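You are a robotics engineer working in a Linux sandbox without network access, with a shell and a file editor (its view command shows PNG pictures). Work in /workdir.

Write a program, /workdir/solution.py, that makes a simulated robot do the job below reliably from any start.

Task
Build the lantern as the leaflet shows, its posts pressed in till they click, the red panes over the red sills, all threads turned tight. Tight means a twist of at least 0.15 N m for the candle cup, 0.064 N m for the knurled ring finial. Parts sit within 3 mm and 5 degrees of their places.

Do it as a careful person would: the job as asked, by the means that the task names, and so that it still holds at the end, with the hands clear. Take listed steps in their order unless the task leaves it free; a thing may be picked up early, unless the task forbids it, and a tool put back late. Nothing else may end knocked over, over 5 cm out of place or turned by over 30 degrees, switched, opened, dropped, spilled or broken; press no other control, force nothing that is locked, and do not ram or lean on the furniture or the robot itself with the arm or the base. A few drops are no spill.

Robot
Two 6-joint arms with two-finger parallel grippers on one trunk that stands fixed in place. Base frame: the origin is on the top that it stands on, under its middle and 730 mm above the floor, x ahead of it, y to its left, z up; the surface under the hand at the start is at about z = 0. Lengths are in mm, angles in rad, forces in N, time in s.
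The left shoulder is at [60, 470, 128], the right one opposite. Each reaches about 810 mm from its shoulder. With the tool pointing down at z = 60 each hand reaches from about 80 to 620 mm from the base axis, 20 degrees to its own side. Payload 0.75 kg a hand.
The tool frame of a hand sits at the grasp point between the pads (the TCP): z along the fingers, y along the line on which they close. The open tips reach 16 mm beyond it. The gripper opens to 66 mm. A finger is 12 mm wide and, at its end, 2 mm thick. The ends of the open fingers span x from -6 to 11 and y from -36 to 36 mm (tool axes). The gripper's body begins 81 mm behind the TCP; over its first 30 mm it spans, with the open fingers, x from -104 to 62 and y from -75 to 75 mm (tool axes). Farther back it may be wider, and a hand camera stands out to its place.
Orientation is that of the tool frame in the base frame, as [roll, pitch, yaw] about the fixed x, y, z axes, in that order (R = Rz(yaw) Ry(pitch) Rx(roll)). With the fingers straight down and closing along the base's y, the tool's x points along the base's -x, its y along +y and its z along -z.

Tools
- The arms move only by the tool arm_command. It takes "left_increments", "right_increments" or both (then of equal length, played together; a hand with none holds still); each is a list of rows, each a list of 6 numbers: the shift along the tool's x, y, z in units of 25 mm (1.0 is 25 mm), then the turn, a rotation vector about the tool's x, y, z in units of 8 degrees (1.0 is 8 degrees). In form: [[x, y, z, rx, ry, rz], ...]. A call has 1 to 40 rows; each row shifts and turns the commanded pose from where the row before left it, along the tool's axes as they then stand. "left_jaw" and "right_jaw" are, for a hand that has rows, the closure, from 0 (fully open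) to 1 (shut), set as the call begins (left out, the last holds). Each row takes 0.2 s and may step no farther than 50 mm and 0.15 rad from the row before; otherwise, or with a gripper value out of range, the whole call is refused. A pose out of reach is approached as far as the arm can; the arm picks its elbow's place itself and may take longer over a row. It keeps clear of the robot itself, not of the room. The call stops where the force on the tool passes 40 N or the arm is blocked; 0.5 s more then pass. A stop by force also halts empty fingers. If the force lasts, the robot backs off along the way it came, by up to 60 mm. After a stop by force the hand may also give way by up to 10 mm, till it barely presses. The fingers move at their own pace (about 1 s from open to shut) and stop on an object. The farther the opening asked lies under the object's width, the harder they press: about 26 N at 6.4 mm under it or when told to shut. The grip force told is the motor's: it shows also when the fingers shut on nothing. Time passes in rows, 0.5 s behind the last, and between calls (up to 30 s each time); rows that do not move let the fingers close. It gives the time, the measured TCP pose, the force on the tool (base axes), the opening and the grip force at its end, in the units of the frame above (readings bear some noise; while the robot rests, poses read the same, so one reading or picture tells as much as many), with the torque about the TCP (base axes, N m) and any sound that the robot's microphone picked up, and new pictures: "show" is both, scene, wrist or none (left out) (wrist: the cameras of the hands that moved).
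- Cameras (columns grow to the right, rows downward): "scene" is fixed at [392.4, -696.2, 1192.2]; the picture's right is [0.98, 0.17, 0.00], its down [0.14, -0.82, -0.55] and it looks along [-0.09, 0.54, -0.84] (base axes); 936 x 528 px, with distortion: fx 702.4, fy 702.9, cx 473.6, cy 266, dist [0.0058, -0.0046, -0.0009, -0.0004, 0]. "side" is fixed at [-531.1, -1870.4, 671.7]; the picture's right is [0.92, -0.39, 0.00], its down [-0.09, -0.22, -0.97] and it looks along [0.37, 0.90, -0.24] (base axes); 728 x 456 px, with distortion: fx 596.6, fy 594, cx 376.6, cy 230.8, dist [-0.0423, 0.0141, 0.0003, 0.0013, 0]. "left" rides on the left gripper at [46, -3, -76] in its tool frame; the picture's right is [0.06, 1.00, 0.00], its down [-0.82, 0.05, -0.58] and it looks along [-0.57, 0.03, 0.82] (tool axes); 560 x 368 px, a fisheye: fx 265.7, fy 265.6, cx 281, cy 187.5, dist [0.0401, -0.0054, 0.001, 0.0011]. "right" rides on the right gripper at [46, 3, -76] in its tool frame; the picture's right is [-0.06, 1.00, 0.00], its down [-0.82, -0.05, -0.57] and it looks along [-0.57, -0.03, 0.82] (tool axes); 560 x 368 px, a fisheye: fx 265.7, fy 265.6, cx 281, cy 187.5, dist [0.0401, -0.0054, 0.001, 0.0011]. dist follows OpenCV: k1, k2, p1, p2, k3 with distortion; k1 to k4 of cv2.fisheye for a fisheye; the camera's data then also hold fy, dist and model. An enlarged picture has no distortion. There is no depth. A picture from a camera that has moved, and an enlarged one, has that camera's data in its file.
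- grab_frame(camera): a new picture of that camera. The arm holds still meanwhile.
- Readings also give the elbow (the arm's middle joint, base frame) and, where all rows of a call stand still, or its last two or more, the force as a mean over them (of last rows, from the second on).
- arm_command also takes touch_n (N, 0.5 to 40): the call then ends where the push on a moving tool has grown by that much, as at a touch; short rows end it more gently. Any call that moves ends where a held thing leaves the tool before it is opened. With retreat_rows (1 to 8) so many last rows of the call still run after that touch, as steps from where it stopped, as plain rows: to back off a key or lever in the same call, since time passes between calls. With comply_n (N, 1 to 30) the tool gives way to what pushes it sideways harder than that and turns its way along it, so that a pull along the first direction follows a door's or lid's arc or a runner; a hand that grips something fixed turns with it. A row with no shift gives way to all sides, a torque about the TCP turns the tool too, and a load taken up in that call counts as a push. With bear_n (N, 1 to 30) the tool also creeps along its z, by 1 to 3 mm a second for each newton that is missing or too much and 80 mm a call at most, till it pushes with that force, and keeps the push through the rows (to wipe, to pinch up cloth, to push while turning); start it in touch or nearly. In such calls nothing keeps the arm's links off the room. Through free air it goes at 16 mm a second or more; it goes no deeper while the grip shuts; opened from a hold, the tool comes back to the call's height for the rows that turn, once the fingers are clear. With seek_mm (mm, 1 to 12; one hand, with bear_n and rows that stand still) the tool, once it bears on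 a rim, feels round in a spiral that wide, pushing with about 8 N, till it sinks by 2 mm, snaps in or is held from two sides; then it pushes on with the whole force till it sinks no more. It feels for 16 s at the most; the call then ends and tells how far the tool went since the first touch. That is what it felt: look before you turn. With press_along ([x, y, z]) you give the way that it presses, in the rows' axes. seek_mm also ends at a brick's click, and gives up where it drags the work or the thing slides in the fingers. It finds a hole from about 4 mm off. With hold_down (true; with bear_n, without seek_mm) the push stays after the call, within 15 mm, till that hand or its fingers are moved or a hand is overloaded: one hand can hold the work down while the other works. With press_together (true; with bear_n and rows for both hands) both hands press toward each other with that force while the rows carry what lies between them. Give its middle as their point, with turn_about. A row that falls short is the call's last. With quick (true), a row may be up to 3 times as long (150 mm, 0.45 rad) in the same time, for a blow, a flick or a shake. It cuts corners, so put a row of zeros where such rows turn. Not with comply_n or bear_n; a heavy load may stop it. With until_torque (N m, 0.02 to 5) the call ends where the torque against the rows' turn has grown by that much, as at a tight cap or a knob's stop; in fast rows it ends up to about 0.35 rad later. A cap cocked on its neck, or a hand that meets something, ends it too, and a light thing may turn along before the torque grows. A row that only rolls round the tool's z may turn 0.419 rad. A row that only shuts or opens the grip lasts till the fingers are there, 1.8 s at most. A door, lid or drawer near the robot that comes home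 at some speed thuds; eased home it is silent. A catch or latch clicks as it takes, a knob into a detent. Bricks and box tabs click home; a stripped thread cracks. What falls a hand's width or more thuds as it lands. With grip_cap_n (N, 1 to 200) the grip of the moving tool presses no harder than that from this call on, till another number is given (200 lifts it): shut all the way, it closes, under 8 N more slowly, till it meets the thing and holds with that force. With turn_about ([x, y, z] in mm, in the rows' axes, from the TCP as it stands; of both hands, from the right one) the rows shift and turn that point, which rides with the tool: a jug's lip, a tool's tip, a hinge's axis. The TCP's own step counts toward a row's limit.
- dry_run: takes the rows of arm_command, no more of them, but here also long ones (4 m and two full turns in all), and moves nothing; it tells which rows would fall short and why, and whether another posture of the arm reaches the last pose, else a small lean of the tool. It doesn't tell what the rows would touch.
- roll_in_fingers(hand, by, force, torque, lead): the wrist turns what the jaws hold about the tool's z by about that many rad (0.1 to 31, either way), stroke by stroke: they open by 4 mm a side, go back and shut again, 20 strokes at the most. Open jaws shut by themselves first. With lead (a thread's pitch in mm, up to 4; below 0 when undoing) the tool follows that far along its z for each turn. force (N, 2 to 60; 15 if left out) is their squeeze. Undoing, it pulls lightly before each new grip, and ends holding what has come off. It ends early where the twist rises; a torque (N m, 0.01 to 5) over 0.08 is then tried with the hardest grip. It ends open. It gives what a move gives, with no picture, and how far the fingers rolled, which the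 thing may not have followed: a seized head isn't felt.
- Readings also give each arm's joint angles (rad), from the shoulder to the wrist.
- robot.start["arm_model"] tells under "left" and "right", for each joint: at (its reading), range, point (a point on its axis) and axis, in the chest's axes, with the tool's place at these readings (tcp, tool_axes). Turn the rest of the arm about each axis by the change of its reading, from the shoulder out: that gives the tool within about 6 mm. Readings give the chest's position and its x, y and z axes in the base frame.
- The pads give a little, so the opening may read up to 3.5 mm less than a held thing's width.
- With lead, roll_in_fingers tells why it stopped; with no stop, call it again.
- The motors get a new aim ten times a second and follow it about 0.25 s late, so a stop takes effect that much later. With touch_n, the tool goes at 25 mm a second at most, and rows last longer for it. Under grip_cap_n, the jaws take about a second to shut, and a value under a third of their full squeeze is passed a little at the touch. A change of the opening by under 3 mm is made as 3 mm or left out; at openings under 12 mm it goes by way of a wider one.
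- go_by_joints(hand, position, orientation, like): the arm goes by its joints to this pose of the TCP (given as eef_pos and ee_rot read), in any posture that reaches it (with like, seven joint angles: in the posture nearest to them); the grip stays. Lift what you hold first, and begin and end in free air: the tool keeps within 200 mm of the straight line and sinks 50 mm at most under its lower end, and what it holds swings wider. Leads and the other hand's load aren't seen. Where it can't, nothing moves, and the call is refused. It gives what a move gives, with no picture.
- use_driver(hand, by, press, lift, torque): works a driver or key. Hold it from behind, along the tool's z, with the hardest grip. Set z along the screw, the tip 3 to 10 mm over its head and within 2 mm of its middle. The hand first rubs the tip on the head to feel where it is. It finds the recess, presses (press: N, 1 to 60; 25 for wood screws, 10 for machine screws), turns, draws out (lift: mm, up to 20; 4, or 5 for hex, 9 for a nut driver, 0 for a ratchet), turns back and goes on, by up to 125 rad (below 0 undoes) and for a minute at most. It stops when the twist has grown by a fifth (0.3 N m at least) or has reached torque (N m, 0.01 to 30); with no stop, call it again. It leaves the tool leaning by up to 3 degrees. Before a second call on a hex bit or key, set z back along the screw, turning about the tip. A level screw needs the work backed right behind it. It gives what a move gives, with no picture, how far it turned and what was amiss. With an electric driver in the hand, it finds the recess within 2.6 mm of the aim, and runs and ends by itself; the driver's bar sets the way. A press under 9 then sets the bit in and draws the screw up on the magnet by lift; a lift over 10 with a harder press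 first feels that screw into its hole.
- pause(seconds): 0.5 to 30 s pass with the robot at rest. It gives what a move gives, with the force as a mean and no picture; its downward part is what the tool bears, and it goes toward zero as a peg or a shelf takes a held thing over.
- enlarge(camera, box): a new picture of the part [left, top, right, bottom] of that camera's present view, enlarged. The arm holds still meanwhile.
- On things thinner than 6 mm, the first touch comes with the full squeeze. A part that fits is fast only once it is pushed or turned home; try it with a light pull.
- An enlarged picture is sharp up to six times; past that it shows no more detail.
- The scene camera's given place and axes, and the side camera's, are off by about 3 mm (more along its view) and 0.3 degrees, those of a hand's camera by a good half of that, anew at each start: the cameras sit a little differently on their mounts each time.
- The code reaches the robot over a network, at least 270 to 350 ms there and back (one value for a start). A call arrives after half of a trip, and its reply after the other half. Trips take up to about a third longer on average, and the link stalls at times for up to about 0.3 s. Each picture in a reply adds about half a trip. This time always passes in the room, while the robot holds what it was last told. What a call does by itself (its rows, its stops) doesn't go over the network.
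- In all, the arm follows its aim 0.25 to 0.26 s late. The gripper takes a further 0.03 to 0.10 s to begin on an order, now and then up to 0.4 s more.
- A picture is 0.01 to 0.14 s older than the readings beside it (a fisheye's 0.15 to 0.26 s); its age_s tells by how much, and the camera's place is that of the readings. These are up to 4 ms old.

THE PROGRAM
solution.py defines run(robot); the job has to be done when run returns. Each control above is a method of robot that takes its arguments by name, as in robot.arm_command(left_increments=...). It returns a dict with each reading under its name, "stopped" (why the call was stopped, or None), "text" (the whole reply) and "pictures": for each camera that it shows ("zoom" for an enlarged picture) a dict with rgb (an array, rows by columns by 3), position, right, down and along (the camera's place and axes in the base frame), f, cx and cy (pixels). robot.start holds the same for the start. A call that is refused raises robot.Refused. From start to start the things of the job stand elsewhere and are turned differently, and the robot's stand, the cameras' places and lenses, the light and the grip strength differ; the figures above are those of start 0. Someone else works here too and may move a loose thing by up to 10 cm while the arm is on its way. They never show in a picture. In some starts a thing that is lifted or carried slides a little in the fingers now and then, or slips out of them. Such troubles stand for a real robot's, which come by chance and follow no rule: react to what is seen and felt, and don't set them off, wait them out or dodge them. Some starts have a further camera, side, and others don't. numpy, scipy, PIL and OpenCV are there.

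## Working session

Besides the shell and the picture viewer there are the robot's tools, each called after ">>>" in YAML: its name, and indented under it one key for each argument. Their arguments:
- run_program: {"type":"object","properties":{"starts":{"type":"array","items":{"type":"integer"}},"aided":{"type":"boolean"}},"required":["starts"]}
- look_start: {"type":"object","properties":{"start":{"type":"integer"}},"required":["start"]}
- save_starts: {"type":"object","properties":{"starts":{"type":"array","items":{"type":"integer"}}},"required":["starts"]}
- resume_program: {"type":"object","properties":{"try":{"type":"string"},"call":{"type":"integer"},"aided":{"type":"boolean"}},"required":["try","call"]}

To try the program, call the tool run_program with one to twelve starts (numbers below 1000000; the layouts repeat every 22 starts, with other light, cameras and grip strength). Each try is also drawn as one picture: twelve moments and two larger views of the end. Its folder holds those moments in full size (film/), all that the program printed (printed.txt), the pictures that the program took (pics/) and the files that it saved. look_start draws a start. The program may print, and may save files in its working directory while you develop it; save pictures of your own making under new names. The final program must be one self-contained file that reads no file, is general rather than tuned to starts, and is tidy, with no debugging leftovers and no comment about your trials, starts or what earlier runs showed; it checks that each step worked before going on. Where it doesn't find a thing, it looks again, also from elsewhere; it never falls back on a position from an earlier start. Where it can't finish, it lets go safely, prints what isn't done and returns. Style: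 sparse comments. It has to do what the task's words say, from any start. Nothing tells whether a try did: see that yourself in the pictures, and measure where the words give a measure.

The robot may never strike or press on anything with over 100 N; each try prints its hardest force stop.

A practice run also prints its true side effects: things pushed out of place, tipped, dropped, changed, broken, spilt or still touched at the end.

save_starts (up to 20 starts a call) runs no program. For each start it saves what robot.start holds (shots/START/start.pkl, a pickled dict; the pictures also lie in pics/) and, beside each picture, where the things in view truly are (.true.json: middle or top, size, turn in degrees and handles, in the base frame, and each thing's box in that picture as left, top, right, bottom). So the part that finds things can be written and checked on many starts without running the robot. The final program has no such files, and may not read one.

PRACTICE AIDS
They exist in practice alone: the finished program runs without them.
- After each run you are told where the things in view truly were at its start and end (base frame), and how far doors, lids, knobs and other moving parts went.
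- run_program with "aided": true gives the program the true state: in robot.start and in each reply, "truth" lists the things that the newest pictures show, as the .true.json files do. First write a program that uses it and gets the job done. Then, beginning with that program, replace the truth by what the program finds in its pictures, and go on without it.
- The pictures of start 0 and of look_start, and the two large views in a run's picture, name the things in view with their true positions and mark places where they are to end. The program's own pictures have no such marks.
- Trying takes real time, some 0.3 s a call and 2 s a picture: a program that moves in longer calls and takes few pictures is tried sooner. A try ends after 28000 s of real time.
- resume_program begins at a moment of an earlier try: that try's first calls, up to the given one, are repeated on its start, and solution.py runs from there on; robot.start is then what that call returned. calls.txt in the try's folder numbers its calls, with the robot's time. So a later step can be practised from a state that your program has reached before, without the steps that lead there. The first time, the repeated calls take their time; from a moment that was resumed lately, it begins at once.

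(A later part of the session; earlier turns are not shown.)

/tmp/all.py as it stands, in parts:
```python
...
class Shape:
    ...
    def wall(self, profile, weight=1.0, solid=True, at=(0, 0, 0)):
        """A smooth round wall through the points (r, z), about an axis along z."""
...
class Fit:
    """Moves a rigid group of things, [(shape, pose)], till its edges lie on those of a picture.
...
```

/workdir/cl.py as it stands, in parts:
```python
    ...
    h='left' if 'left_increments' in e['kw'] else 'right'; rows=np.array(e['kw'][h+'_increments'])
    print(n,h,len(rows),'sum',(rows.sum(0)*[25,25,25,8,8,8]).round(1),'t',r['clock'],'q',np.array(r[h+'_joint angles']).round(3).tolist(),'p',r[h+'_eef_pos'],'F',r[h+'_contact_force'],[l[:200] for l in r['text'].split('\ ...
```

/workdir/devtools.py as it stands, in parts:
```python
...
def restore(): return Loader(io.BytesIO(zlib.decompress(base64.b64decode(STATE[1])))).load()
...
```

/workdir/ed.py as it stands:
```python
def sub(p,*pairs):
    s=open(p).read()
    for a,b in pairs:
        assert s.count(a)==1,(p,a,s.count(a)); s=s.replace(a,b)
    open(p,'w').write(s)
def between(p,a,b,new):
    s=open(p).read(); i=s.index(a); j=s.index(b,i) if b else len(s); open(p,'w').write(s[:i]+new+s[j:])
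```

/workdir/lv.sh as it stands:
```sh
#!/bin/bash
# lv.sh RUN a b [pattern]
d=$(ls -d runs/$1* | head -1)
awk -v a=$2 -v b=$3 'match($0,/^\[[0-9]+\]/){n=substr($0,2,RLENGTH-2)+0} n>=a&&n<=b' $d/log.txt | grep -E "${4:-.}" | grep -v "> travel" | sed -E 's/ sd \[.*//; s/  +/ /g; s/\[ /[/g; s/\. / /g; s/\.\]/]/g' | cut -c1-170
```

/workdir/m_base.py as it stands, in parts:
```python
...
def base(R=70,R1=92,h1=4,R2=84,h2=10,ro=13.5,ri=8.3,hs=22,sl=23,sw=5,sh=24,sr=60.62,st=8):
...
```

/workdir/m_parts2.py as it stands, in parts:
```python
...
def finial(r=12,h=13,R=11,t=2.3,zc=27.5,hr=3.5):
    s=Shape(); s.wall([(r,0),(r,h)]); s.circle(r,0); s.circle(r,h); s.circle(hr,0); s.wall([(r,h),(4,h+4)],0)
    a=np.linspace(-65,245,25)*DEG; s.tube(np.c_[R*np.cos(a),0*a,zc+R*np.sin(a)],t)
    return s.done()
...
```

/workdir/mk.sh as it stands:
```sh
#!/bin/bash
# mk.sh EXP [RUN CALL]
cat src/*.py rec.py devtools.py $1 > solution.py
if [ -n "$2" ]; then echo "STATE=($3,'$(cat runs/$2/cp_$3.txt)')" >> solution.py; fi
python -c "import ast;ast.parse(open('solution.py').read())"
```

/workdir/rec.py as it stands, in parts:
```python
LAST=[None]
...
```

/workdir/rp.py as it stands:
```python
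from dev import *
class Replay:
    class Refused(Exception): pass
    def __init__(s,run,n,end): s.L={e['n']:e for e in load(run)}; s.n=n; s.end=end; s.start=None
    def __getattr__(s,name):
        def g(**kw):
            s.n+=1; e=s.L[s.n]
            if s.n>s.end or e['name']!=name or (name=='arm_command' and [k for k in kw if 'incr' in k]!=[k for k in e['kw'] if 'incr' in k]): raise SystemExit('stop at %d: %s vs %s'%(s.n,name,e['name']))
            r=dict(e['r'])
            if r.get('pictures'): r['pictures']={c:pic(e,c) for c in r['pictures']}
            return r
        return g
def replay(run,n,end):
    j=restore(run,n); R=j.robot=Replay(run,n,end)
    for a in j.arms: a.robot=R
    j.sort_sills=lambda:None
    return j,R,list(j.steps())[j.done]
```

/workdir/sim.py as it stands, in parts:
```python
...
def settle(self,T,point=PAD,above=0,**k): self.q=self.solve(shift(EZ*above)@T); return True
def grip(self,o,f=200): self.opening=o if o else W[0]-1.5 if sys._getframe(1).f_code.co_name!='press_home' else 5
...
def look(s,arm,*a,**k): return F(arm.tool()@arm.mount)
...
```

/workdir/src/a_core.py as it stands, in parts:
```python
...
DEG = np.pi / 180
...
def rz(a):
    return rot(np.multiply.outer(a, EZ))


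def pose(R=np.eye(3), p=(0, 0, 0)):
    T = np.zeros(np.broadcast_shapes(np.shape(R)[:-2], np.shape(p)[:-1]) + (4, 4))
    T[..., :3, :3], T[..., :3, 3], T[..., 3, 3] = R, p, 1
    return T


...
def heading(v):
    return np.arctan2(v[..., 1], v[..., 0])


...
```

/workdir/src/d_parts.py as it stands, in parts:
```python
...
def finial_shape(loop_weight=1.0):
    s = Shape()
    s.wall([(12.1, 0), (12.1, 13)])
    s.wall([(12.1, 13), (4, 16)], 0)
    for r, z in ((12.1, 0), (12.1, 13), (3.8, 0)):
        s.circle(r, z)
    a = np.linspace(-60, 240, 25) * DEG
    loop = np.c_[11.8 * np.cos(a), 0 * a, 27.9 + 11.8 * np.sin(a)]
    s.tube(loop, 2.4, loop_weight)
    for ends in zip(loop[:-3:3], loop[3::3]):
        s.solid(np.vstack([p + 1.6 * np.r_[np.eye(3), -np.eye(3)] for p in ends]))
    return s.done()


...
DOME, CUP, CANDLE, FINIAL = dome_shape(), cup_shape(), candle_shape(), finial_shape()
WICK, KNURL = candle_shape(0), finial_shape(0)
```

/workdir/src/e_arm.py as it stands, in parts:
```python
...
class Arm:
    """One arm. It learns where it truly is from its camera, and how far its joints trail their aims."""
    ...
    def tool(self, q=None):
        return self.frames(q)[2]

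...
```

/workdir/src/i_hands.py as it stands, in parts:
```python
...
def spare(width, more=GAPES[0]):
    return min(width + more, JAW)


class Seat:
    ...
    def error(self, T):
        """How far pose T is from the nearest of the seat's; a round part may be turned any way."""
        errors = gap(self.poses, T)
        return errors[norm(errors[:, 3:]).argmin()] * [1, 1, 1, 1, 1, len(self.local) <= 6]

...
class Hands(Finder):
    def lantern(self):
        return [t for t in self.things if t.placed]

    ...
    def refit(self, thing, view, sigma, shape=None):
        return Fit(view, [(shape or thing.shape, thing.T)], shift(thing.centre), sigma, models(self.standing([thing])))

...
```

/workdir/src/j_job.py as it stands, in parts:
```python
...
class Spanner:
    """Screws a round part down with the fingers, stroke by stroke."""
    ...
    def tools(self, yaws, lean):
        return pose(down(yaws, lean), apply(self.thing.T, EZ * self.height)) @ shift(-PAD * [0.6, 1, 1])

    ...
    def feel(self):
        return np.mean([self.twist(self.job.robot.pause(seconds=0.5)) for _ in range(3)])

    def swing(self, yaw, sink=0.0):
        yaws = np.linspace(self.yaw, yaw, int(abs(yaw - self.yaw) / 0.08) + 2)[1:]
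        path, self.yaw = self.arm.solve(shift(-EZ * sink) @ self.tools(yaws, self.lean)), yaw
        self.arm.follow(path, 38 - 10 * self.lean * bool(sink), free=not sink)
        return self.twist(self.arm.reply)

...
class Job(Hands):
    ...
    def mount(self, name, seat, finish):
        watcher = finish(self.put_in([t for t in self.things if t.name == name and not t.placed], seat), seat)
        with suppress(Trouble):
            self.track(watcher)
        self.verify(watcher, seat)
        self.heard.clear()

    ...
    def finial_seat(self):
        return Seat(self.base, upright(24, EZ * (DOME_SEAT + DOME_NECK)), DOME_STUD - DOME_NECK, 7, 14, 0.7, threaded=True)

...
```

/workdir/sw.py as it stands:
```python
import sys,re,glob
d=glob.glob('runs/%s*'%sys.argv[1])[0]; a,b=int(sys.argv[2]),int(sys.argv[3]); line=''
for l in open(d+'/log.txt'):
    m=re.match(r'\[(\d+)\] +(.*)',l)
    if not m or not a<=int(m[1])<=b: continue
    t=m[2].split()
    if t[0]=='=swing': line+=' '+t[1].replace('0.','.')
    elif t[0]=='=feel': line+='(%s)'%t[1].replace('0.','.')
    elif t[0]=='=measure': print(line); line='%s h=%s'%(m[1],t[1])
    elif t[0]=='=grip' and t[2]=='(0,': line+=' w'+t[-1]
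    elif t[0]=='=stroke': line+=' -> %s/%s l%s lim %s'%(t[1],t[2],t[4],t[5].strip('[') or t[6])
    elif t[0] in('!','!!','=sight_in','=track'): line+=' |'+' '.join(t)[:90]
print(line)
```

```bash
cd /workdir && export OMP_NUM_THREADS=1 OPENBLAS_NUM_THREADS=1; cat > t10.py <<'E'
from rp import *
np.set_printoptions(precision=1)
j,R,step=replay(sys.argv[1],int(sys.argv[2]),int(sys.argv[3]))
_n=Arm.nudge
def f(v): return ' '.join('%3.0f'%x for x in v*1e3)
def nudge(s,ch,learn=True):
    q=s.q; a=s.aim; p=s.play.copy(); e=step[1].error(s.tool()@s.hold)[:3] if s.held else 0
    try: _n(s,ch,learn)
    finally: print(R.n,e,'ask',f(ch),'| got',f(s.q-q),'| lead',f(s.aim-s.q),'| mid',f(p[:,0]),'| w',f(p[:,1]),np.round(s.reply[s.name+'_contact_force']))
Arm.nudge=nudge
j.mount(*step)
E
python t10.py 020_start72 67 150 2>&1 | tail -60
```

```text
82 [-2.8 -0.3 11.7] ask   0  -2   0   9 -12   0 | got  -8  -1   0   7 -11   5 | lead  -1 -37   4   3  -7  -1 | mid  -9  -3   4  -3  -1   3 | w  13  12   8   4   5   2 [ 5. -4. -2.]
83 [-3.6 -3.1 11.1] ask   9   0   0   0   0  -4 | got   7   1   0  -0  -1   0 | lead   7 -16   4  -2  -0  -3 | mid  -9  -5   4  -2  -1   3 | w  13  13   8   4   6   2 [-3.  1. -1.]
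84 [-0.5 -1.1 10.7] ask   2  -2   0   0   0  -5 | got   6  -1  -9   1   7  -9 | lead   2 -39  13  -3  -8   0 | mid  -8  -5   4  -2  -1   1 | w  13  13   8   4   6   4 [-1.  0. -4.]
85 [ 2.7 -0.2 13.7] ask   0   2   5  -9   0   8 | got -10   1   7  -7   1   5 | lead   1   9  10  -7  -2   7 | mid  -9  -5   4  -2  -1   2 | w  13  13   8   4   6   3 [0. 0. 0.]
86 [-4.1 -2.7 11.9] ask   9   0   0   0  -4   0 | got  10   0  -3  -1  -0   3 | lead   3 -15   6  -2 -10  -1 | mid  -9  -5   3  -3  -1   2 | w  13  13   7   4   6   4 [-1.  1. -2.]
89 [ 1.1 -0.3 12.3] ask   0  19   0   0   0   0 | got -11   9   1  -5  -5  -1 | lead   1  18   2   2   2   3 | mid -10  -5   3  -3  -3   2 | w  13  13   7   4   6   4 [-2.  4.  5.]
97 [ 0.8 -0.7 13.2] ask   0  21   0   0   0   0 | got -10  14  -4  -7   2   0 | lead   0  15   7   4  -5   2 | mid -10  -5   3  -3  -3   2 | w  13  13   7   4   6   4 [-4.  5.  7.]
102 [ 1.9 -1.2 12.7] ask   0   0   3  -5   0   8 | got -10  -1   2  -7  -0   9 | lead   0 -15  12  -5  -2   5 | mid -10  -5   3  -3  -3   2 | w  13  13   7   4   6   4 [ 0. -0. -1.]
103 [-3.5 -5.1 13.2] ask  11   0   3   0   0   0 | got  10   1  -2   0   3  -1 | lead   4 -16  16  -3  -5   3 | mid -10  -5   4  -2  -3   2 | w  13  13   8   4   6   4 [ 2. -2. -1.]
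104 [ 1.1 -2.  13.2] ask   0   0   2   0   0   0 | got -10  -0   0   1   1  -1 | lead   0 -15  16  -4  -4   3 | mid -10  -5   5  -2  -3   2 | w  13  13   8   4   6   4 [ 3. -2. -0.]
105 [-3.4 -4.5 13.1] ask  10   2   0   0   0   0 | got   8   4   2   2   2  -2 | lead   5   6   4  -4  -5   4 | mid -10  -5   6  -2  -3   2 | w  13  13   9   4   6   4 [-4.  3. -1.]
106 [-0.6 -0.8 10.4] ask   6  -0   0 -14   0  12 | got   5   1  -2 -10   2  12 | lead   6 -16   8 -10  -5   6 | mid  -9  -6   6  -2  -3   2 | w  13  13   9   4   6   4 [-3.  1. -2.]
109 [ 0.2 -1.2 11.8] ask   0  18   0   0   0   0 | got  -7  10  -3  -2   3  -3 | lead  -1  16   9  -1  -6   5 | mid  -8  -6   6  -4  -3   2 | w  13  13   9   4   6   4 [-5.  5.  6.]
114 [0.6 0.3 8.5] ask   0  -7   0   3   0   3 | got  -7  -4  -1   6   4   1 | lead  -1 -42   8  -2  -7   7 | mid  -8  -6   6  -4  -3   2 | w  13  13   9   4   6   4 [ 3. -3. -3.]
115 [-2.1 -0.9 10.5] ask  11  -0   0 -12   0   8 | got  10  -1   2 -11   1   8 | lead   6 -16   4  -9  -3   6 | mid  -8  -7   6  -5  -3   2 | w  13  13   9   4   6   4 [-0.  0. -2.]
116 [ 0.6  0.7 11.6] ask   0   0   0   0  -3   0 | got  -8  -1  -4  -0 -10  -2 | lead   0 -16  11  -5  -2   4 | mid  -8  -7   6  -5  -3   2 | w  13  13   9   4   6   4 [ 4. -2. -1.]
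117 [-0.3 -4.  13. ] ask   8  -4  11   0   0   3 | got   8  -1   6   1   7   1 | lead   6 -43  20  -5  -7   8 | mid  -8  -7   6  -5  -0   2 | w  13  13   9   4   6   4 [ 5. -5. -2.]
118 [ 0.9  0.5 11.8] ask   0   0   0   0  -2   0 | got  -9  -1   8  -0  -7   4 | lead   1 -17   0  -5  -1  -1 | mid  -8  -8   8  -5  -0   3 | w  13  14   9   4   6   4 [ 5. -3. -0.]
119 [-3.4 -1.8 10.1] ask  13   0   0  -8   0   5 | got  13   2  -1  -9   6   9 | lead   5 -20   9  -8  -4   3 | mid  -8  -8   8  -5   2   3 | w  13  14   9   4   5   4 [ 2. -2. -1.]
120 [ 0.3  1.2 10.5] ask   0  -3  -0   0  -5  -5 | got  -8  -5   2  -0  -1  -2 | lead  -1 -39   6  -4  -8  -4 | mid  -8  -8   8  -5   2   2 | w  13  14   9   4   5   4 [ 4. -3. -3.]
123 [-2.8 -1.4 12.7] ask   5   0   0   7  -6   5 | got   5  -0   1   4  -3   9 | lead   5 -17   7   2  -8   2 | mid  -8  -7   8  -5   0   2 | w  13  14   9   4   6   4 [-1. -0. -1.]
124 [ 0.2  0.3 12.1] ask   0  -0   0   4  -4  -4 | got  -8  -0   2   6  -6  -2 | lead  -1 -17   5  -2  -4  -5 | mid  -8  -7   8  -3  -0   1 | w  13  14   9   4   6   4 [ 3. -2. -0.]
125 [-1.9 -1.2 10.7] ask   9   0   0  -5   0   0 | got   7   1   2  -5   1  -1 | lead   7 -18   6  -8  -1   1 | mid  -8  -7   8  -4   0   1 | w  13  14   9   4   6   4 [ 1. -1. -2.]
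126 [-0.3  0.7 10.1] ask   0  -0  -5   4   0  -2 | got  -8   0  -6   6   3  -8 | lead   1 -17  -0  -2  -3   2 | mid  -7  -7   8  -4   0   1 | w  14  14   9   4   6   4 [-1.  1. -2.]
127 [-2.7 -1.5 11.1] ask  11   0   0  -7   0   9 | got  12  -0  -0  -7   5   6 | lead   5 -17   9  -8  -5   9 | mid  -7  -7   8  -5   0   2 | w  14  14   9   4   6   4 [-0. -2. -1.]
128 [ 1.   1.5 12.2] ask   0   2   0  -3  -4   6 | got  -9   1   0  -1  -1   2 | lead   1   8   8 -10  -8  10 | mid  -8  -7   8  -4   0   2 | w  13  14   9   4   6   4 [ 3. -2. -0.]
129 [-3.  -1.6 11.9] ask   8   0   0   0  -3   0 | got  10  -1   1  -1  -2   2 | lead   3 -15   7  -4  -7   1 | mid  -8  -6   8  -5  -1   3 | w  13  14   9   4   6   4 [ 1. -1. -1.]
131 [ 1.8  1.2 12. ] ask   0   0   0  -5   0   2 | got  -9  -1   0  -5  -0  -0 | lead  -1 -15   8  -8  -1  10 | mid  -9  -6   8  -5  -1   3 | w  13  14   9   4   6   4 [-0. -1. -0.]
132 [-2.5 -2.2 12.9] ask   9   3   0   0   0   3 | got   7   5  -1   0   1   8 | lead   6   6   9  -5  -2   3 | mid  -9  -6   8  -5  -1   4 | w  13  14   9   4   6   4 [-3.  2.  0.]
133 [ 0.5  0.2 10.8] ask   0  -2  -0   4   0  -6 | got  -8  -3  -0   7   5  -6 | lead  -0 -40   9  -4  -6  -0 | mid  -8  -7   8  -5  -1   3 | w  13  14   9   4   6   4 [ 0. -1. -4.]
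134 [-3.2 -0.7 11.8] ask   7  -0   0   0  -7  -4 | got   5   1  -2   1  -3  -8 | lead   8 -18  10  -6 -11   3 | mid  -8  -7   8  -6  -1   3 | w  13  14   9   4   6   4 [ 0.  0. -0.]
135 [-0.4  0.1 11.7] ask   0  -0   0   6  -5   0 | got  -8  -2   3   5  -6  -1 | lead   1 -15   6  -1  -7   5 | mid  -7  -7   8  -6  -2   4 | w  14  14   9   4   6   4 [-0. -0. -1.]
136 [-2.6 -1.7 11.1] ask  10   0   0  -5   0   5 | got  12  -1   1  -7   2  11 | lead   4 -16   7  -7  -4   2 | mid  -7  -7   8  -5  -2   4 | w  14  14   9   4   6   4 [ 2. -2. -2.]
137 [ 1.4  1.1 11.8] ask   0   0   0  -3   0   0 | got  -8  -1   1  -5  -0  -1 | lead   0 -16   8  -6  -2   4 | mid  -8  -7   8  -5  -2   3 | w  13  14   9   3   6   3 [-2.  1. -2.]
140 [-2.8 -2.1 12.5] ask   9   2   0   0   0  10 | got   8   3  -2   1   3   8 | lead   7   6  11  -5  -5   9 | mid  -8  -7   8  -4  -2   3 | w  13  14   9   3   6   3 [-4.  3. -0.]
141 [ 0.4  0.3 11.4] ask   0   0  -0   3  -3   0 | got  -9  -0   0   4  -7   1 | lead   1 -17   8  -1  -4   2 | mid  -8  -7   8  -4  -2   3 | w  14  14   9   3   6   4 [ 4. -2. -0.]
142 [-1.8 -2.6 10.9] ask   9   0   0   0   4  -3 | got  10   0   2   2   8  -3 | lead   5 -17   6  -6   1  -1 | mid  -8  -7   8  -4  -1   3 | w  14  14   9   3   6   4 [-0.  0. -1.]
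143 [ 0.9  2.2 10.2] ask   0   0  -5  -5   0   0 | got  -7  -0  -8  -9   2  -1 | lead  -1 -17   3  -3  -5   4 | mid  -8  -7   8  -4  -2   3 | w  13  14   9   3   5   4 [ 0.  1. -1.]
144 [-2.2 -2.9 13.7] ask   6   2  -0   9   0  -2 | got   7   8  -2  13   2  -4 | lead   4   1  12  -3  -4   2 | mid  -8  -7  10  -3  -2   3 | w  13  14   8   3   5   4 [-3.  3. -0.]
145 [1.8 1.7 8.8] ask   0  -4   0  -6   0   0 | got  -8  -6   3  -2   2   1 | lead  -1 -41   7 -11  -4   3 | mid  -9  -9  10  -4  -2   4 | w  13  13   8   3   5   3 [ 1. -1. -3.]
146 [-2.4 -0.5 11.1] ask   6   0   0   0  -5   0 | got   7   0  -1   1  -3   2 | lead   4 -19  11  -6  -9   2 | mid  -9  -9  10  -5  -2   4 | w  13  13   8   3   5   3 [-3.  2. -2.]
148 [ 1.5  1.2 10.9] ask   0  17   0   0   0   0 | got  -9   7   1  -4  -0  -1 | lead  -0  14   9  -1  -2   4 | mid  -9  -9  10  -5  -3   4 | w  13  13   8   3   5   3 [-2.  5.  5.]
stop at 151: grab_frame vs grab_frame
```

```bash
cd /workdir && for d in runs/020_*; do echo == $d; python sw.py ${d:5} 0 2000 | grep -E 'True/' | sed 's/|=track[^|]*//g' | cut -c1-210; done
```

```text
== runs/020_start52
155 h=0.36 w42.0 .06 .02 .05 .08 .09 .04 -.01 .04 .06 .16 .23(.22) .29(.24)(.04) -> True/1.7 l0 lim 0.23 |=sight_in candle cup True [ 0. -0.1 -0.1 -0.2 -0.2 0. ] |=sight_in candle True [ 0.6 -0.6 -0.1 -0.2 0.2 
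== runs/020_start55
185 h=0.25 w42.2 .02 .05 .03 .05 .05 .05 .08 .16 .21(.23) .26(.29)(.03) -> True/1.4 l0 lim 0.24 |=sight_in candle cup True [ 0.1 -0. -0.1 -0.1 -0.2 -0. ] |=sight_in candle True [-0.1 0.6 0.1 0.1 0.2 0. ] |!! ri
867 h=0.51 w23.1 .08 .14 .09 .07 .07 .08 .04 .06 .10 .19(.13) .27(.19)(.02) -> True/1.5 l30 lim 0.14 |=sight_in finial True [-0.1 0.2 0.3 0.4 0.3 -0. ]
== runs/020_start58
178 h=0.33 w43.0 .05 .03 .06 .03 .06 .04 .20 .20(.22) .20 .10 .28(.25)(-.00) -> True/1.5 l0 lim 0.25 |=sight_in candle cup True [ 0. -0.1 -0.1 -0.2 -0.1 -0. ] |=sight_in candle True [-0.4 -0.1 0.1 -0.6 0.3 0. ]
== runs/020_start59
167 h=0.20 w42.6 .02 .01 .01 .05 .02 .11 .10 .20(.19) .28(.29)(.01) -> True/1.3 l0 lim 0.23 |=sight_in candle cup True [ 0.1 0.1 -0.1 0. -0.2 0. ] |=sight_in candle True [-0. -0.5 0.3 -0.9 0.5 -0. ] |!! left st
880 h=0.51 w22.9 .09 .13 .12 .13 .06 .07 .07 .00 .01 .09 .15 .26(.20) .23(.21) .34(.30)(-.08) -> True/2.0 l40 lim 0.24 |=sight_in finial True [ 0.1 0.2 0.2 0.3 -0. -0. ]
== runs/020_start60
159 h=0.25 w42.0 .07 .05 .05 .01 .11 .17 .22(.16) .30(.24)(.02) -> True/1.1 l0 lim 0.24 |=sight_in candle cup True [ 0.1 0. -0. -0. -0.2 0. ] |=sight_in candle True [ 0. -0.3 -0. -0.5 0.1 0. ] |!! left stopped:
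824 h=0.76 w23.6 .05 .04 .06 .07 .10 .13(.12) .13(.14)(.02) -> True/1.0 l10 lim 0.13 |=sight_in finial True [-0.1 0. 0.4 -0. 0.5 -0. ]
== runs/020_start61
225 h=0.21 w42.1 .04 .05 .04 .04 .11 .15 .25(.23) .28(.29)(-.01) -> True/1.1 l0 lim 0.24 |=sight_in candle cup True [ 0. 0.1 -0. 0. -0.1 0. ] |=sight_in candle True [-1. -0.1 -0.1 -1. 0.7 -0. ] |!! left stopped
892 h=0.74 w23.2 .15 .09 .09 .15 .09 .06 .02 .07 .06 .04 .17(.16)(-.02) -> True/1.5 l30 lim 0.15 |=sight_in finial True [-0. 0.2 -0.3 0.5 0. 0. ]
== runs/020_start63
137 h=0.31 w42.2 .04 .07 .02 .04 .05 .04 .09 .09 .18 .20(.20) .29(.31)(.02) -> True/1.5 l0 lim 0.24 |=sight_in candle cup True [ 0. 0. -0.2 -0.1 -0.1 0. ] |=sight_in candle True [ 0.6 0.4 -0.2 -0.1 -0. 0. ] |!!
840 h=0.59 w23.2 .11 .12 .10 .06 .08 .10 .10 .04 .00 .06 .09 .14 .19(.13) .31(.27)(.03) -> True/2.0 l30 lim 0.21 |=sight_in finial True [-0.1 0.1 -0.3 0.1 -0.1 0. ]
== runs/020_start64
172 h=0.31 w42.2 .08 .07 .03 .07 .02 .03 .05 .03 .13 .24(.20) .31(.25) .27(.31)(.02) -> True/1.7 l0 lim 0.25 |=sight_in candle cup True [ 0. -0. -0.1 -0.1 -0.1 0. ] |=sight_in candle True [-0.8 0.8 0.4 0.3 2.2 
908 h=0.38 w23.8 .12 .23(.21) .20 .24(.22) .23(.19) .24(.17) .16(.13) .11 .17(.11) .19(.17) .25(.21)(-.00) -> True/1.5 l40 lim 0.18 |=sight_in finial True [0.1 0.3 0.1 0.6 0.1 0. ]
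== runs/020_start67
156 h=0.33 w42.0 .02 .03 .01 .04 .07 .03 .04 .11 .17 .28(.25)(.02) -> True/1.4 l0 lim 0.25 |=sight_in candle cup True [ 0.1 0. -0.1 -0.1 -0.2 0. ] |=sight_in candle True [-0.3 -0.2 0.4 -0.5 0.4 -0. ] |!! left s
850 h=0.76 w23.4 .04 .19 .20 .22(.19) .14 .12 .03 -.00 .19(.16) .26(.26)(-.04) -> True/1.4 l40 lim 0.21 |=sight_in finial True [ 0.1 0.4 0. 0.8 0.3 -0. ]
== runs/020_start69
173 h=0.10 w42.1 .10 .04 .03 .02 .06 .13 .20(.20) .27(.24)(.03) -> True/1.1 l0 lim 0.23 |=sight_in candle cup True [ 0.1 0.1 -0. 0.2 0. 0. ] |=sight_in candle True [ 0.3 0.5 0.2 0.5 -0.9 -0. ] |!! right stopped
845 h=0.71 w23.0 .25(.21) .36(.29)(.09) -> True/0.3 l40 lim 0.24 |=sight_in finial True [-0.1 -0.2 0.1 -0.5 -0.4 0. ]
== runs/020_start72
281 h=0.28 w42.3 .04 .05 -.00 -.01 .06 .04 .11 .22(.20) .29(.26)(-.02) -> True/1.3 l0 lim 0.23 |=sight_in candle cup True [ 0. 0. -0.1 -0.1 -0.2 0. ] |! trouble in travel no clear way for the right arm |! troub
1087 h=0.67 w23.7 .13 .17 .11 .11 .11 .06 .10 .12 .08 .13 .16 .17 .22(.19) .14 .26(.19) .34(.29)(.05) -> True/2.2 l40 lim 0.26 |=sight_in finial True [-0. 0.2 0. 0.5 0. -0. ]
== runs/020_start73
165 h=0.17 w42.2 .04 -.02 .03 .07 .04 .05 .06 .10 .14 .22(.21) .26(.25)(.00) -> True/1.5 l0 lim 0.22 |=sight_in candle cup True [ 0. 0. -0.1 -0.1 -0.1 0. ] |=sight_in candle True [-0.2 -0.3 -0.2 -0.8 0.7 -0. ] 
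922 h=0.15 w23.2 .22 .23 .26(.18) .32(.26)(-.01) -> True/0.6 l40 lim 0.25 |=sight_in finial True [-0.2 0. 0. 0.1 0.5 0. ]
```

```bash
cd /workdir && python - <<'E'
from ed import *
sub('src/d_parts.py',('''    s.wall([(12.1, 0), (12.1, 13)])
    s.wall([(12.1, 13), (4, 16)], 0)
    for r, z in ((12.1, 0), (12.1, 13), (3.8, 0)):''','''    s.wall([(12, 0), (12, 12.85)])
    s.wall([(12, 12.85), (4, 16)], 0)
    for r, z in ((12, 0), (12, 12.85), (4, 0)):'''),('11.8 * np.cos(a), 0 * a, 27.9 + 11.8 * np.sin(a)','11.75 * np.cos(a), 0 * a, 27.6 + 11.75 * np.sin(a)'))
E
cat > exp14.py <<'E'

LIMIT=9000
def loop_angle(sp):
    job=sp.job; view=job.look(sp.arm,marks=job.lantern()); th=sp.thing
    k=job.refit(th,view,[.7,.7,1,.01,.01,.01],KNURL); th.T=k.T
    fits=[Fit(view,[(FINIAL,th.T@pose(rz(a)))],th.T@pose(rz(a)),(.3,.3,.3,.005,.005,.25),effort=0) for a in np.arange(6)*np.pi/6]
    f=max(fits,key=lambda f:f.score); tr={t['name']:t for t in (LAST[0].get('truth') or [])}
    a=heading(f.T[:3,0])-heading(job.base.T[:3,0])
    print('ANGLE %.1f'%(a/DEG%180),'h %.2f'%sp.seat.error(k.T)[2],np.round(sorted(f.score for f in fits),2),[(n[-6:],t.get('yaw'),t.get('centre')) for n,t in tr.items() if 'finial' in n or 'dome' in n])
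def turn(sp,squeeze,by,step=.14):
    start=sp.yaws[0] if by>0 else sp.yaws[0]+by
    sp.swing(start); loop_angle(sp)
    sp.arm.settle(sp.tools(sp.yaw,sp.lean),within=(1,1.5,1.5*DEG),tries=3); sp.arm.grip(0,squeeze); out=['sq %d by %.1f w%.1f g%.1f'%(squeeze,by,sp.arm.opening,sp.arm.reply[sp.arm.name+'_grasp_force'])]
    for y in np.linspace(start,start-by,int(abs(by)/step)+1)[1:]: out.append(('%.2f'%sp.swing(y,2.5*(by>0)+1e-3)).replace('0.','.'))
    out.append('(%.2f)'%sp.feel()); sp.arm.grip(spare(sp.width)); out.append('(%.2f)'%sp.feel()); print(' '.join(out))
def body(robot):
    j=restore(); seat=j.finial_seat(); seat.part=j.finial; j.finial.placed=j.finial.firm=False
    sp=Spanner(j,seat,9,24.2); print('lean',sp.lean/DEG)
    for sq,by in ((4,1.2),(6,1.2),(9,1.2),(12,1.2),(20,-2),(9,2.7)): turn(sp,sq,by)
    sp.swing(sp.yaws[0]); loop_angle(sp)
E
./mk.sh exp14.py 020_start60 845
```

```text
(no output)
```

>>> resume_program:
  try: "020_start60"
  call: 845
  aided: true

```text
start 60: the program ran to its end; ended at 2250 s after 137 calls; force stops 0; side effects: none; picture: runs/021_start60/film.png
truly, at the start (base frame, mm): red glass pane middle [253.0, -121.0, 60.0], turned -89.0 degrees; brass flower panel middle [255.0, -211.0, 60.0], turned -89.0 degrees; red glass pane middle [328.0, -119.0, 60.0], turned -89.0 degrees; brass flower panel middle [330.0, -209.0, 60.0], turned -89.0 degrees; red glass pane middle [403.0, -117.0, 60.0], turned -89.0 degrees; brass flower panel middle [405.0, -207.0, 60.0], turned -89.0 degrees; pillar candle middle [216.0, -209.0, 33.0], turned 146.0 degrees; crown ring middle [413.0, 261.0, 15.0], turned -89.0 degrees; lantern dome middle [458.0, 509.0, 53.0], turned -52.0 degrees; fluted post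 middle [220.0, 244.0, 73.0], turned -89.0 degrees; fluted post middle [219.0, 304.0, 73.0], turned -89.0 degrees; fluted post middle [217.0, 364.0, 73.0], turned -89.0 degrees; fluted post middle [285.0, 245.0, 73.0], turned -89.0 degrees; fluted post middle [284.0, 305.0, 73.0], turned -89.0 degrees; fluted post middle [282.0, 365.0, 73.0], turned -89.0 degrees; candle cup middle [220.0, 471.0, 25.0], turned 39.0 degrees
truly, at the end (base frame, mm): red glass pane middle [370.0, 133.0, 85.0], turned -31.0 degrees; brass flower panel middle [310.0, 31.0, 85.0], turned -31.0 degrees; red glass pane middle [281.0, 83.0, 85.0], turned -91.0 degrees; brass flower panel middle [311.0, 134.0, 85.0], turned 30.0 degrees; red glass pane middle [369.0, 32.0, 85.0], turned -151.0 degrees; brass flower panel middle [398.0, 82.0, 85.0], turned -90.0 degrees; pillar candle middle [340.0, 82.0, 56.0], turned 175.0 degrees; crown ring middle [340.0, 82.0, 141.0], turned -91.0 degrees; lantern dome middle [340.0, 82.0, 185.0], turned -154.0 degrees; fluted post middle [281.0, 117.0, 82.0], turned -30.0 degrees; fluted post middle [340.0, 150.0, 82.0], turned -31.0 degrees; fluted post middle [281.0, 49.0, 82.0], turned -30.0 degrees; fluted post middle [398.0, 48.0, 82.0], turned -151.0 degrees; fluted post middle [399.0, 116.0, 82.0], turned -91.0 degrees; fluted post middle [339.0, 14.0, 82.0], turned -90.0 degrees; candle cup middle [340.0, 82.0, 34.0], turned 2.0 degrees
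lean 10.0
ANGLE 97.5 h 0.85 [0.55 0.6  0.61 0.61 0.76 0.77] [('n dome', -153.0, [340.0, 82.0, 185.0])]
sq 4 by 1.2 w25.3 g2.7 .02 .03 .07 .06 .04 .08 .04 .02 (0.00) (0.02)
ANGLE 99.1 h 0.91 [0.53 0.56 0.56 0.63 0.8  0.81] [('n dome', -153.0, [340.0, 82.0, 185.0])]
sq 6 by 1.2 w24.2 g7.5 .10 .05 .09 .12 .14 .05 .01 .05 (0.03) (0.00)
ANGLE 98.6 h 0.73 [0.55 0.59 0.59 0.6  0.76 0.78] [('n dome', -153.0, [339.0, 82.0, 185.0])]
sq 9 by 1.2 w24.8 g7.6 .08 .01 .15 .13 .18 .12 .06 .07 (0.06) (-0.00)
ANGLE 93.9 h 0.83 [0.58 0.6  0.6  0.75 0.77 0.78] [('n dome', -153.0, [340.0, 83.0, 185.0])]
sq 12 by 1.2 w24.7 g11.1 .16 .06 .12 .14 .19 .11 .10 .10 (0.08) (-0.01)
ANGLE 92.5 h 0.54 [0.46 0.51 0.51 0.6  0.62 0.63] [('n dome', -153.0, [340.0, 83.0, 185.0])]
sq 20 by -2.0 w22.7 g18.6 -.15 -.12 -.10 -.05 -.02 -.01 -.01 -.03 -.07 -.05 -.05 -.05 -.02 -.00 (-0.02) (0.01)
ANGLE 24.0 h 0.41 [0.53 0.54 0.55 0.62 0.68 0.72] [('n dome', -148.0, [340.0, 82.0, 185.0])]
sq 9 by 2.7 w23.0 g8.2 .00 -.04 .01 -.03 .04 .05 .02 .03 .03 .01 .04 .12 .12 .13 .11 .15 .08 .10 .09 (0.09) (-0.01)
ANGLE 91.7 h 0.44 [0.55 0.58 0.58 0.6  0.77 0.78] [('n dome', -154.0, [340.0, 82.0, 185.0])]
```

```bash
cd /workdir && for d in runs/020_*; do echo == $d; ./lv.sh ${d:5} 0 2000 'SEEN finial|enters finial' | cut -c1-90 | awk '{printf "%s\n",$0}' | grep -B1 enters | grep -v '^--' | paste - - | cut -c1-140; done; ./lv.sh 020_start72 316 335 | cut -c1-140; export OMP_NUM_THREADS=1; python runv.py 020_start72 "[832,836,837,839,840,846]" "cols=3,w=520"
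```

```text
== runs/020_start52
== runs/020_start55
[761] SEEN finial [0.4 -0.3 5.7 -0.3 0.1 0 ] +- [0.6 0.5 0.5] from [0.8 -0.4 -0.5] F [-4 -	[761] =enters finial True
== runs/020_start58
== runs/020_start59
[766] SEEN finial [-0.3 0.1 5.8 0.6 0.2 0 ] +- [0.6 0.7 0.9] from [0.4 -0.5 -0.7] F [-2 -6	[766] =enters finial True
== runs/020_start60
[700] SEEN finial [-0.4 -0.8 6.2 0.5 0.1 0 ] +- [0.4 0.7 0.5] from [0.2 0.9 -0.5] F [-1 7 	[700] =enters finial True
== runs/020_start61
[786] SEEN finial [-0.1 1 6.3 -0.1 0.2 0 ] +- [0.3 0.5 0.6] from [0.3 -0.7 -0.7] F [-0 -4 	[786] =enters finial True
== runs/020_start63
[720] SEEN finial [0.1 -0.2 6.1 0 -0 0 ] +- [0.3 0.5 0.4] from [-0.2 0.8 -0.5] F [-6 5 1]	[720] =enters finial True
== runs/020_start64
[786] SEEN finial [0.2 0.1 6 -0.3 0.8 0 ] +- [0.4 0.6 0.5] from [-0.3 -0.8 -0.5] F [-1 -2 	[786] =enters finial True
== runs/020_start67
[738] SEEN finial [-0.1 -0.2 5.9 -0 0.3 0 ] +- [0.3 0.7 0.5] from [-0.1 -0.8 -0.5] F [4 3 	[738] =enters finial True
== runs/020_start69
[729] SEEN finial [0.1 0.2 6 -0.1 -0.4 0 ] +- [0.3 0.6 0.4] from [-0.2 -0.8 -0.5] F [-2 -5	[729] =enters finial True
== runs/020_start72
[981] SEEN finial [-0.1 1 6.1 -0.3 -0.5 0 ] +- [0.3 0.5 0.6] from [0.1 -0.7 -0.7] F [-1 -6	[981] =enters finial True
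== runs/020_start73
[798] SEEN finial [-0.1 -0.9 6.6 0.2 0.2 0 ] +- [0.3 0.7 0.5] from [0 0.9 -0.5] F [-7 4 3]	[798] =enters finial True
[316] =grip right (0,) 34.5
[318] look right 0.98/0.17 corr [0.2 0.3 0.3 0 -0 0 ]
[318] fit CANDLE score 0.74/0.55 n 107 x [-0.4 0.1 0.1 0.3 0.5 0 ]
[318] fit CANDLE score 0.74/0.55 n 107 x [-0.4 0.1 0.1 0.2 0.6 0 ]
[318] =take candle right lean 90 w 34.5 hold [0.8 0.3 0 -0 -0.3 0.4]
[318] > set_down right 
[318] > bring right 
[320] look right 0.81/0.31 corr [-0.2 0.1 -0.6 -0.1 0.1 -0.2]
[320] fit CANDLE score 0.90/0.79 n 107 x [-0.1 -0 0.1 -0.2 0.1 -0 ]
[322] look right 0.82/0.10 corr [0.1 0.2 0.4 0 0 0.1]
[322] fit CANDLE score 0.90/0.79 n 107 x [-0 -0.1 0 -0.2 0 -0 ]
[323] settle calls 0 left [0.8 -1.4 0.6 -0.2 -0.1 0.1]
[323] > let_go right 
[324] =grip right (52.5,) 52.5
[324] > withdraw right
[325] < lay_out cpu 17.0
[325] > take candle left 
[325] > approach candle left 
[325] ! trouble in travel no clear way for the right arm
[325] ! trouble in approach no clear way for the right arm
[325] ! trouble in take no clear way for the right arm
[325] ! trouble in mount no clear way for the right arm
[325] < mount cpu 22.5
[325] > free left
[326] =grip left (66.0,) 65.7
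[326] > withdraw left
[327] > free right
[328] =grip right (66.0,) 66.0
[328] > withdraw right
[329] > track left
[330] look left 0.79/0.69 corr [-0.7 -0.9 0.7 0.2 -0.2 0 ]
[330] =track [2.7 -2.5 0 0 0 -0.7]
[330] > mount 
[330] > face_wick candle
[330] > vantage left 
[332] look left 0.76/0.69 corr [-0.1 -0.3 -0.4 0.1 0.1 -0.1]
[333] fit CANDLE score 0.84/0.71 n 292 x [0.3 -0 -0.3 -0.1 -0.7 0.8]
[333] fit WICK score 0.00/0.00 n 0 x [0 0 0 0 0 0]
[333] fit CANDLE score 0.69/0.46 n 276 x [-0 0 0.2 0 -3.8 1 ]
[333] fit WICK score 0.10/0.00 n 11 x [-0 0.2 -0 -0 0 0.2]
[333] > take candle left 
[333] > approach candle left 
```

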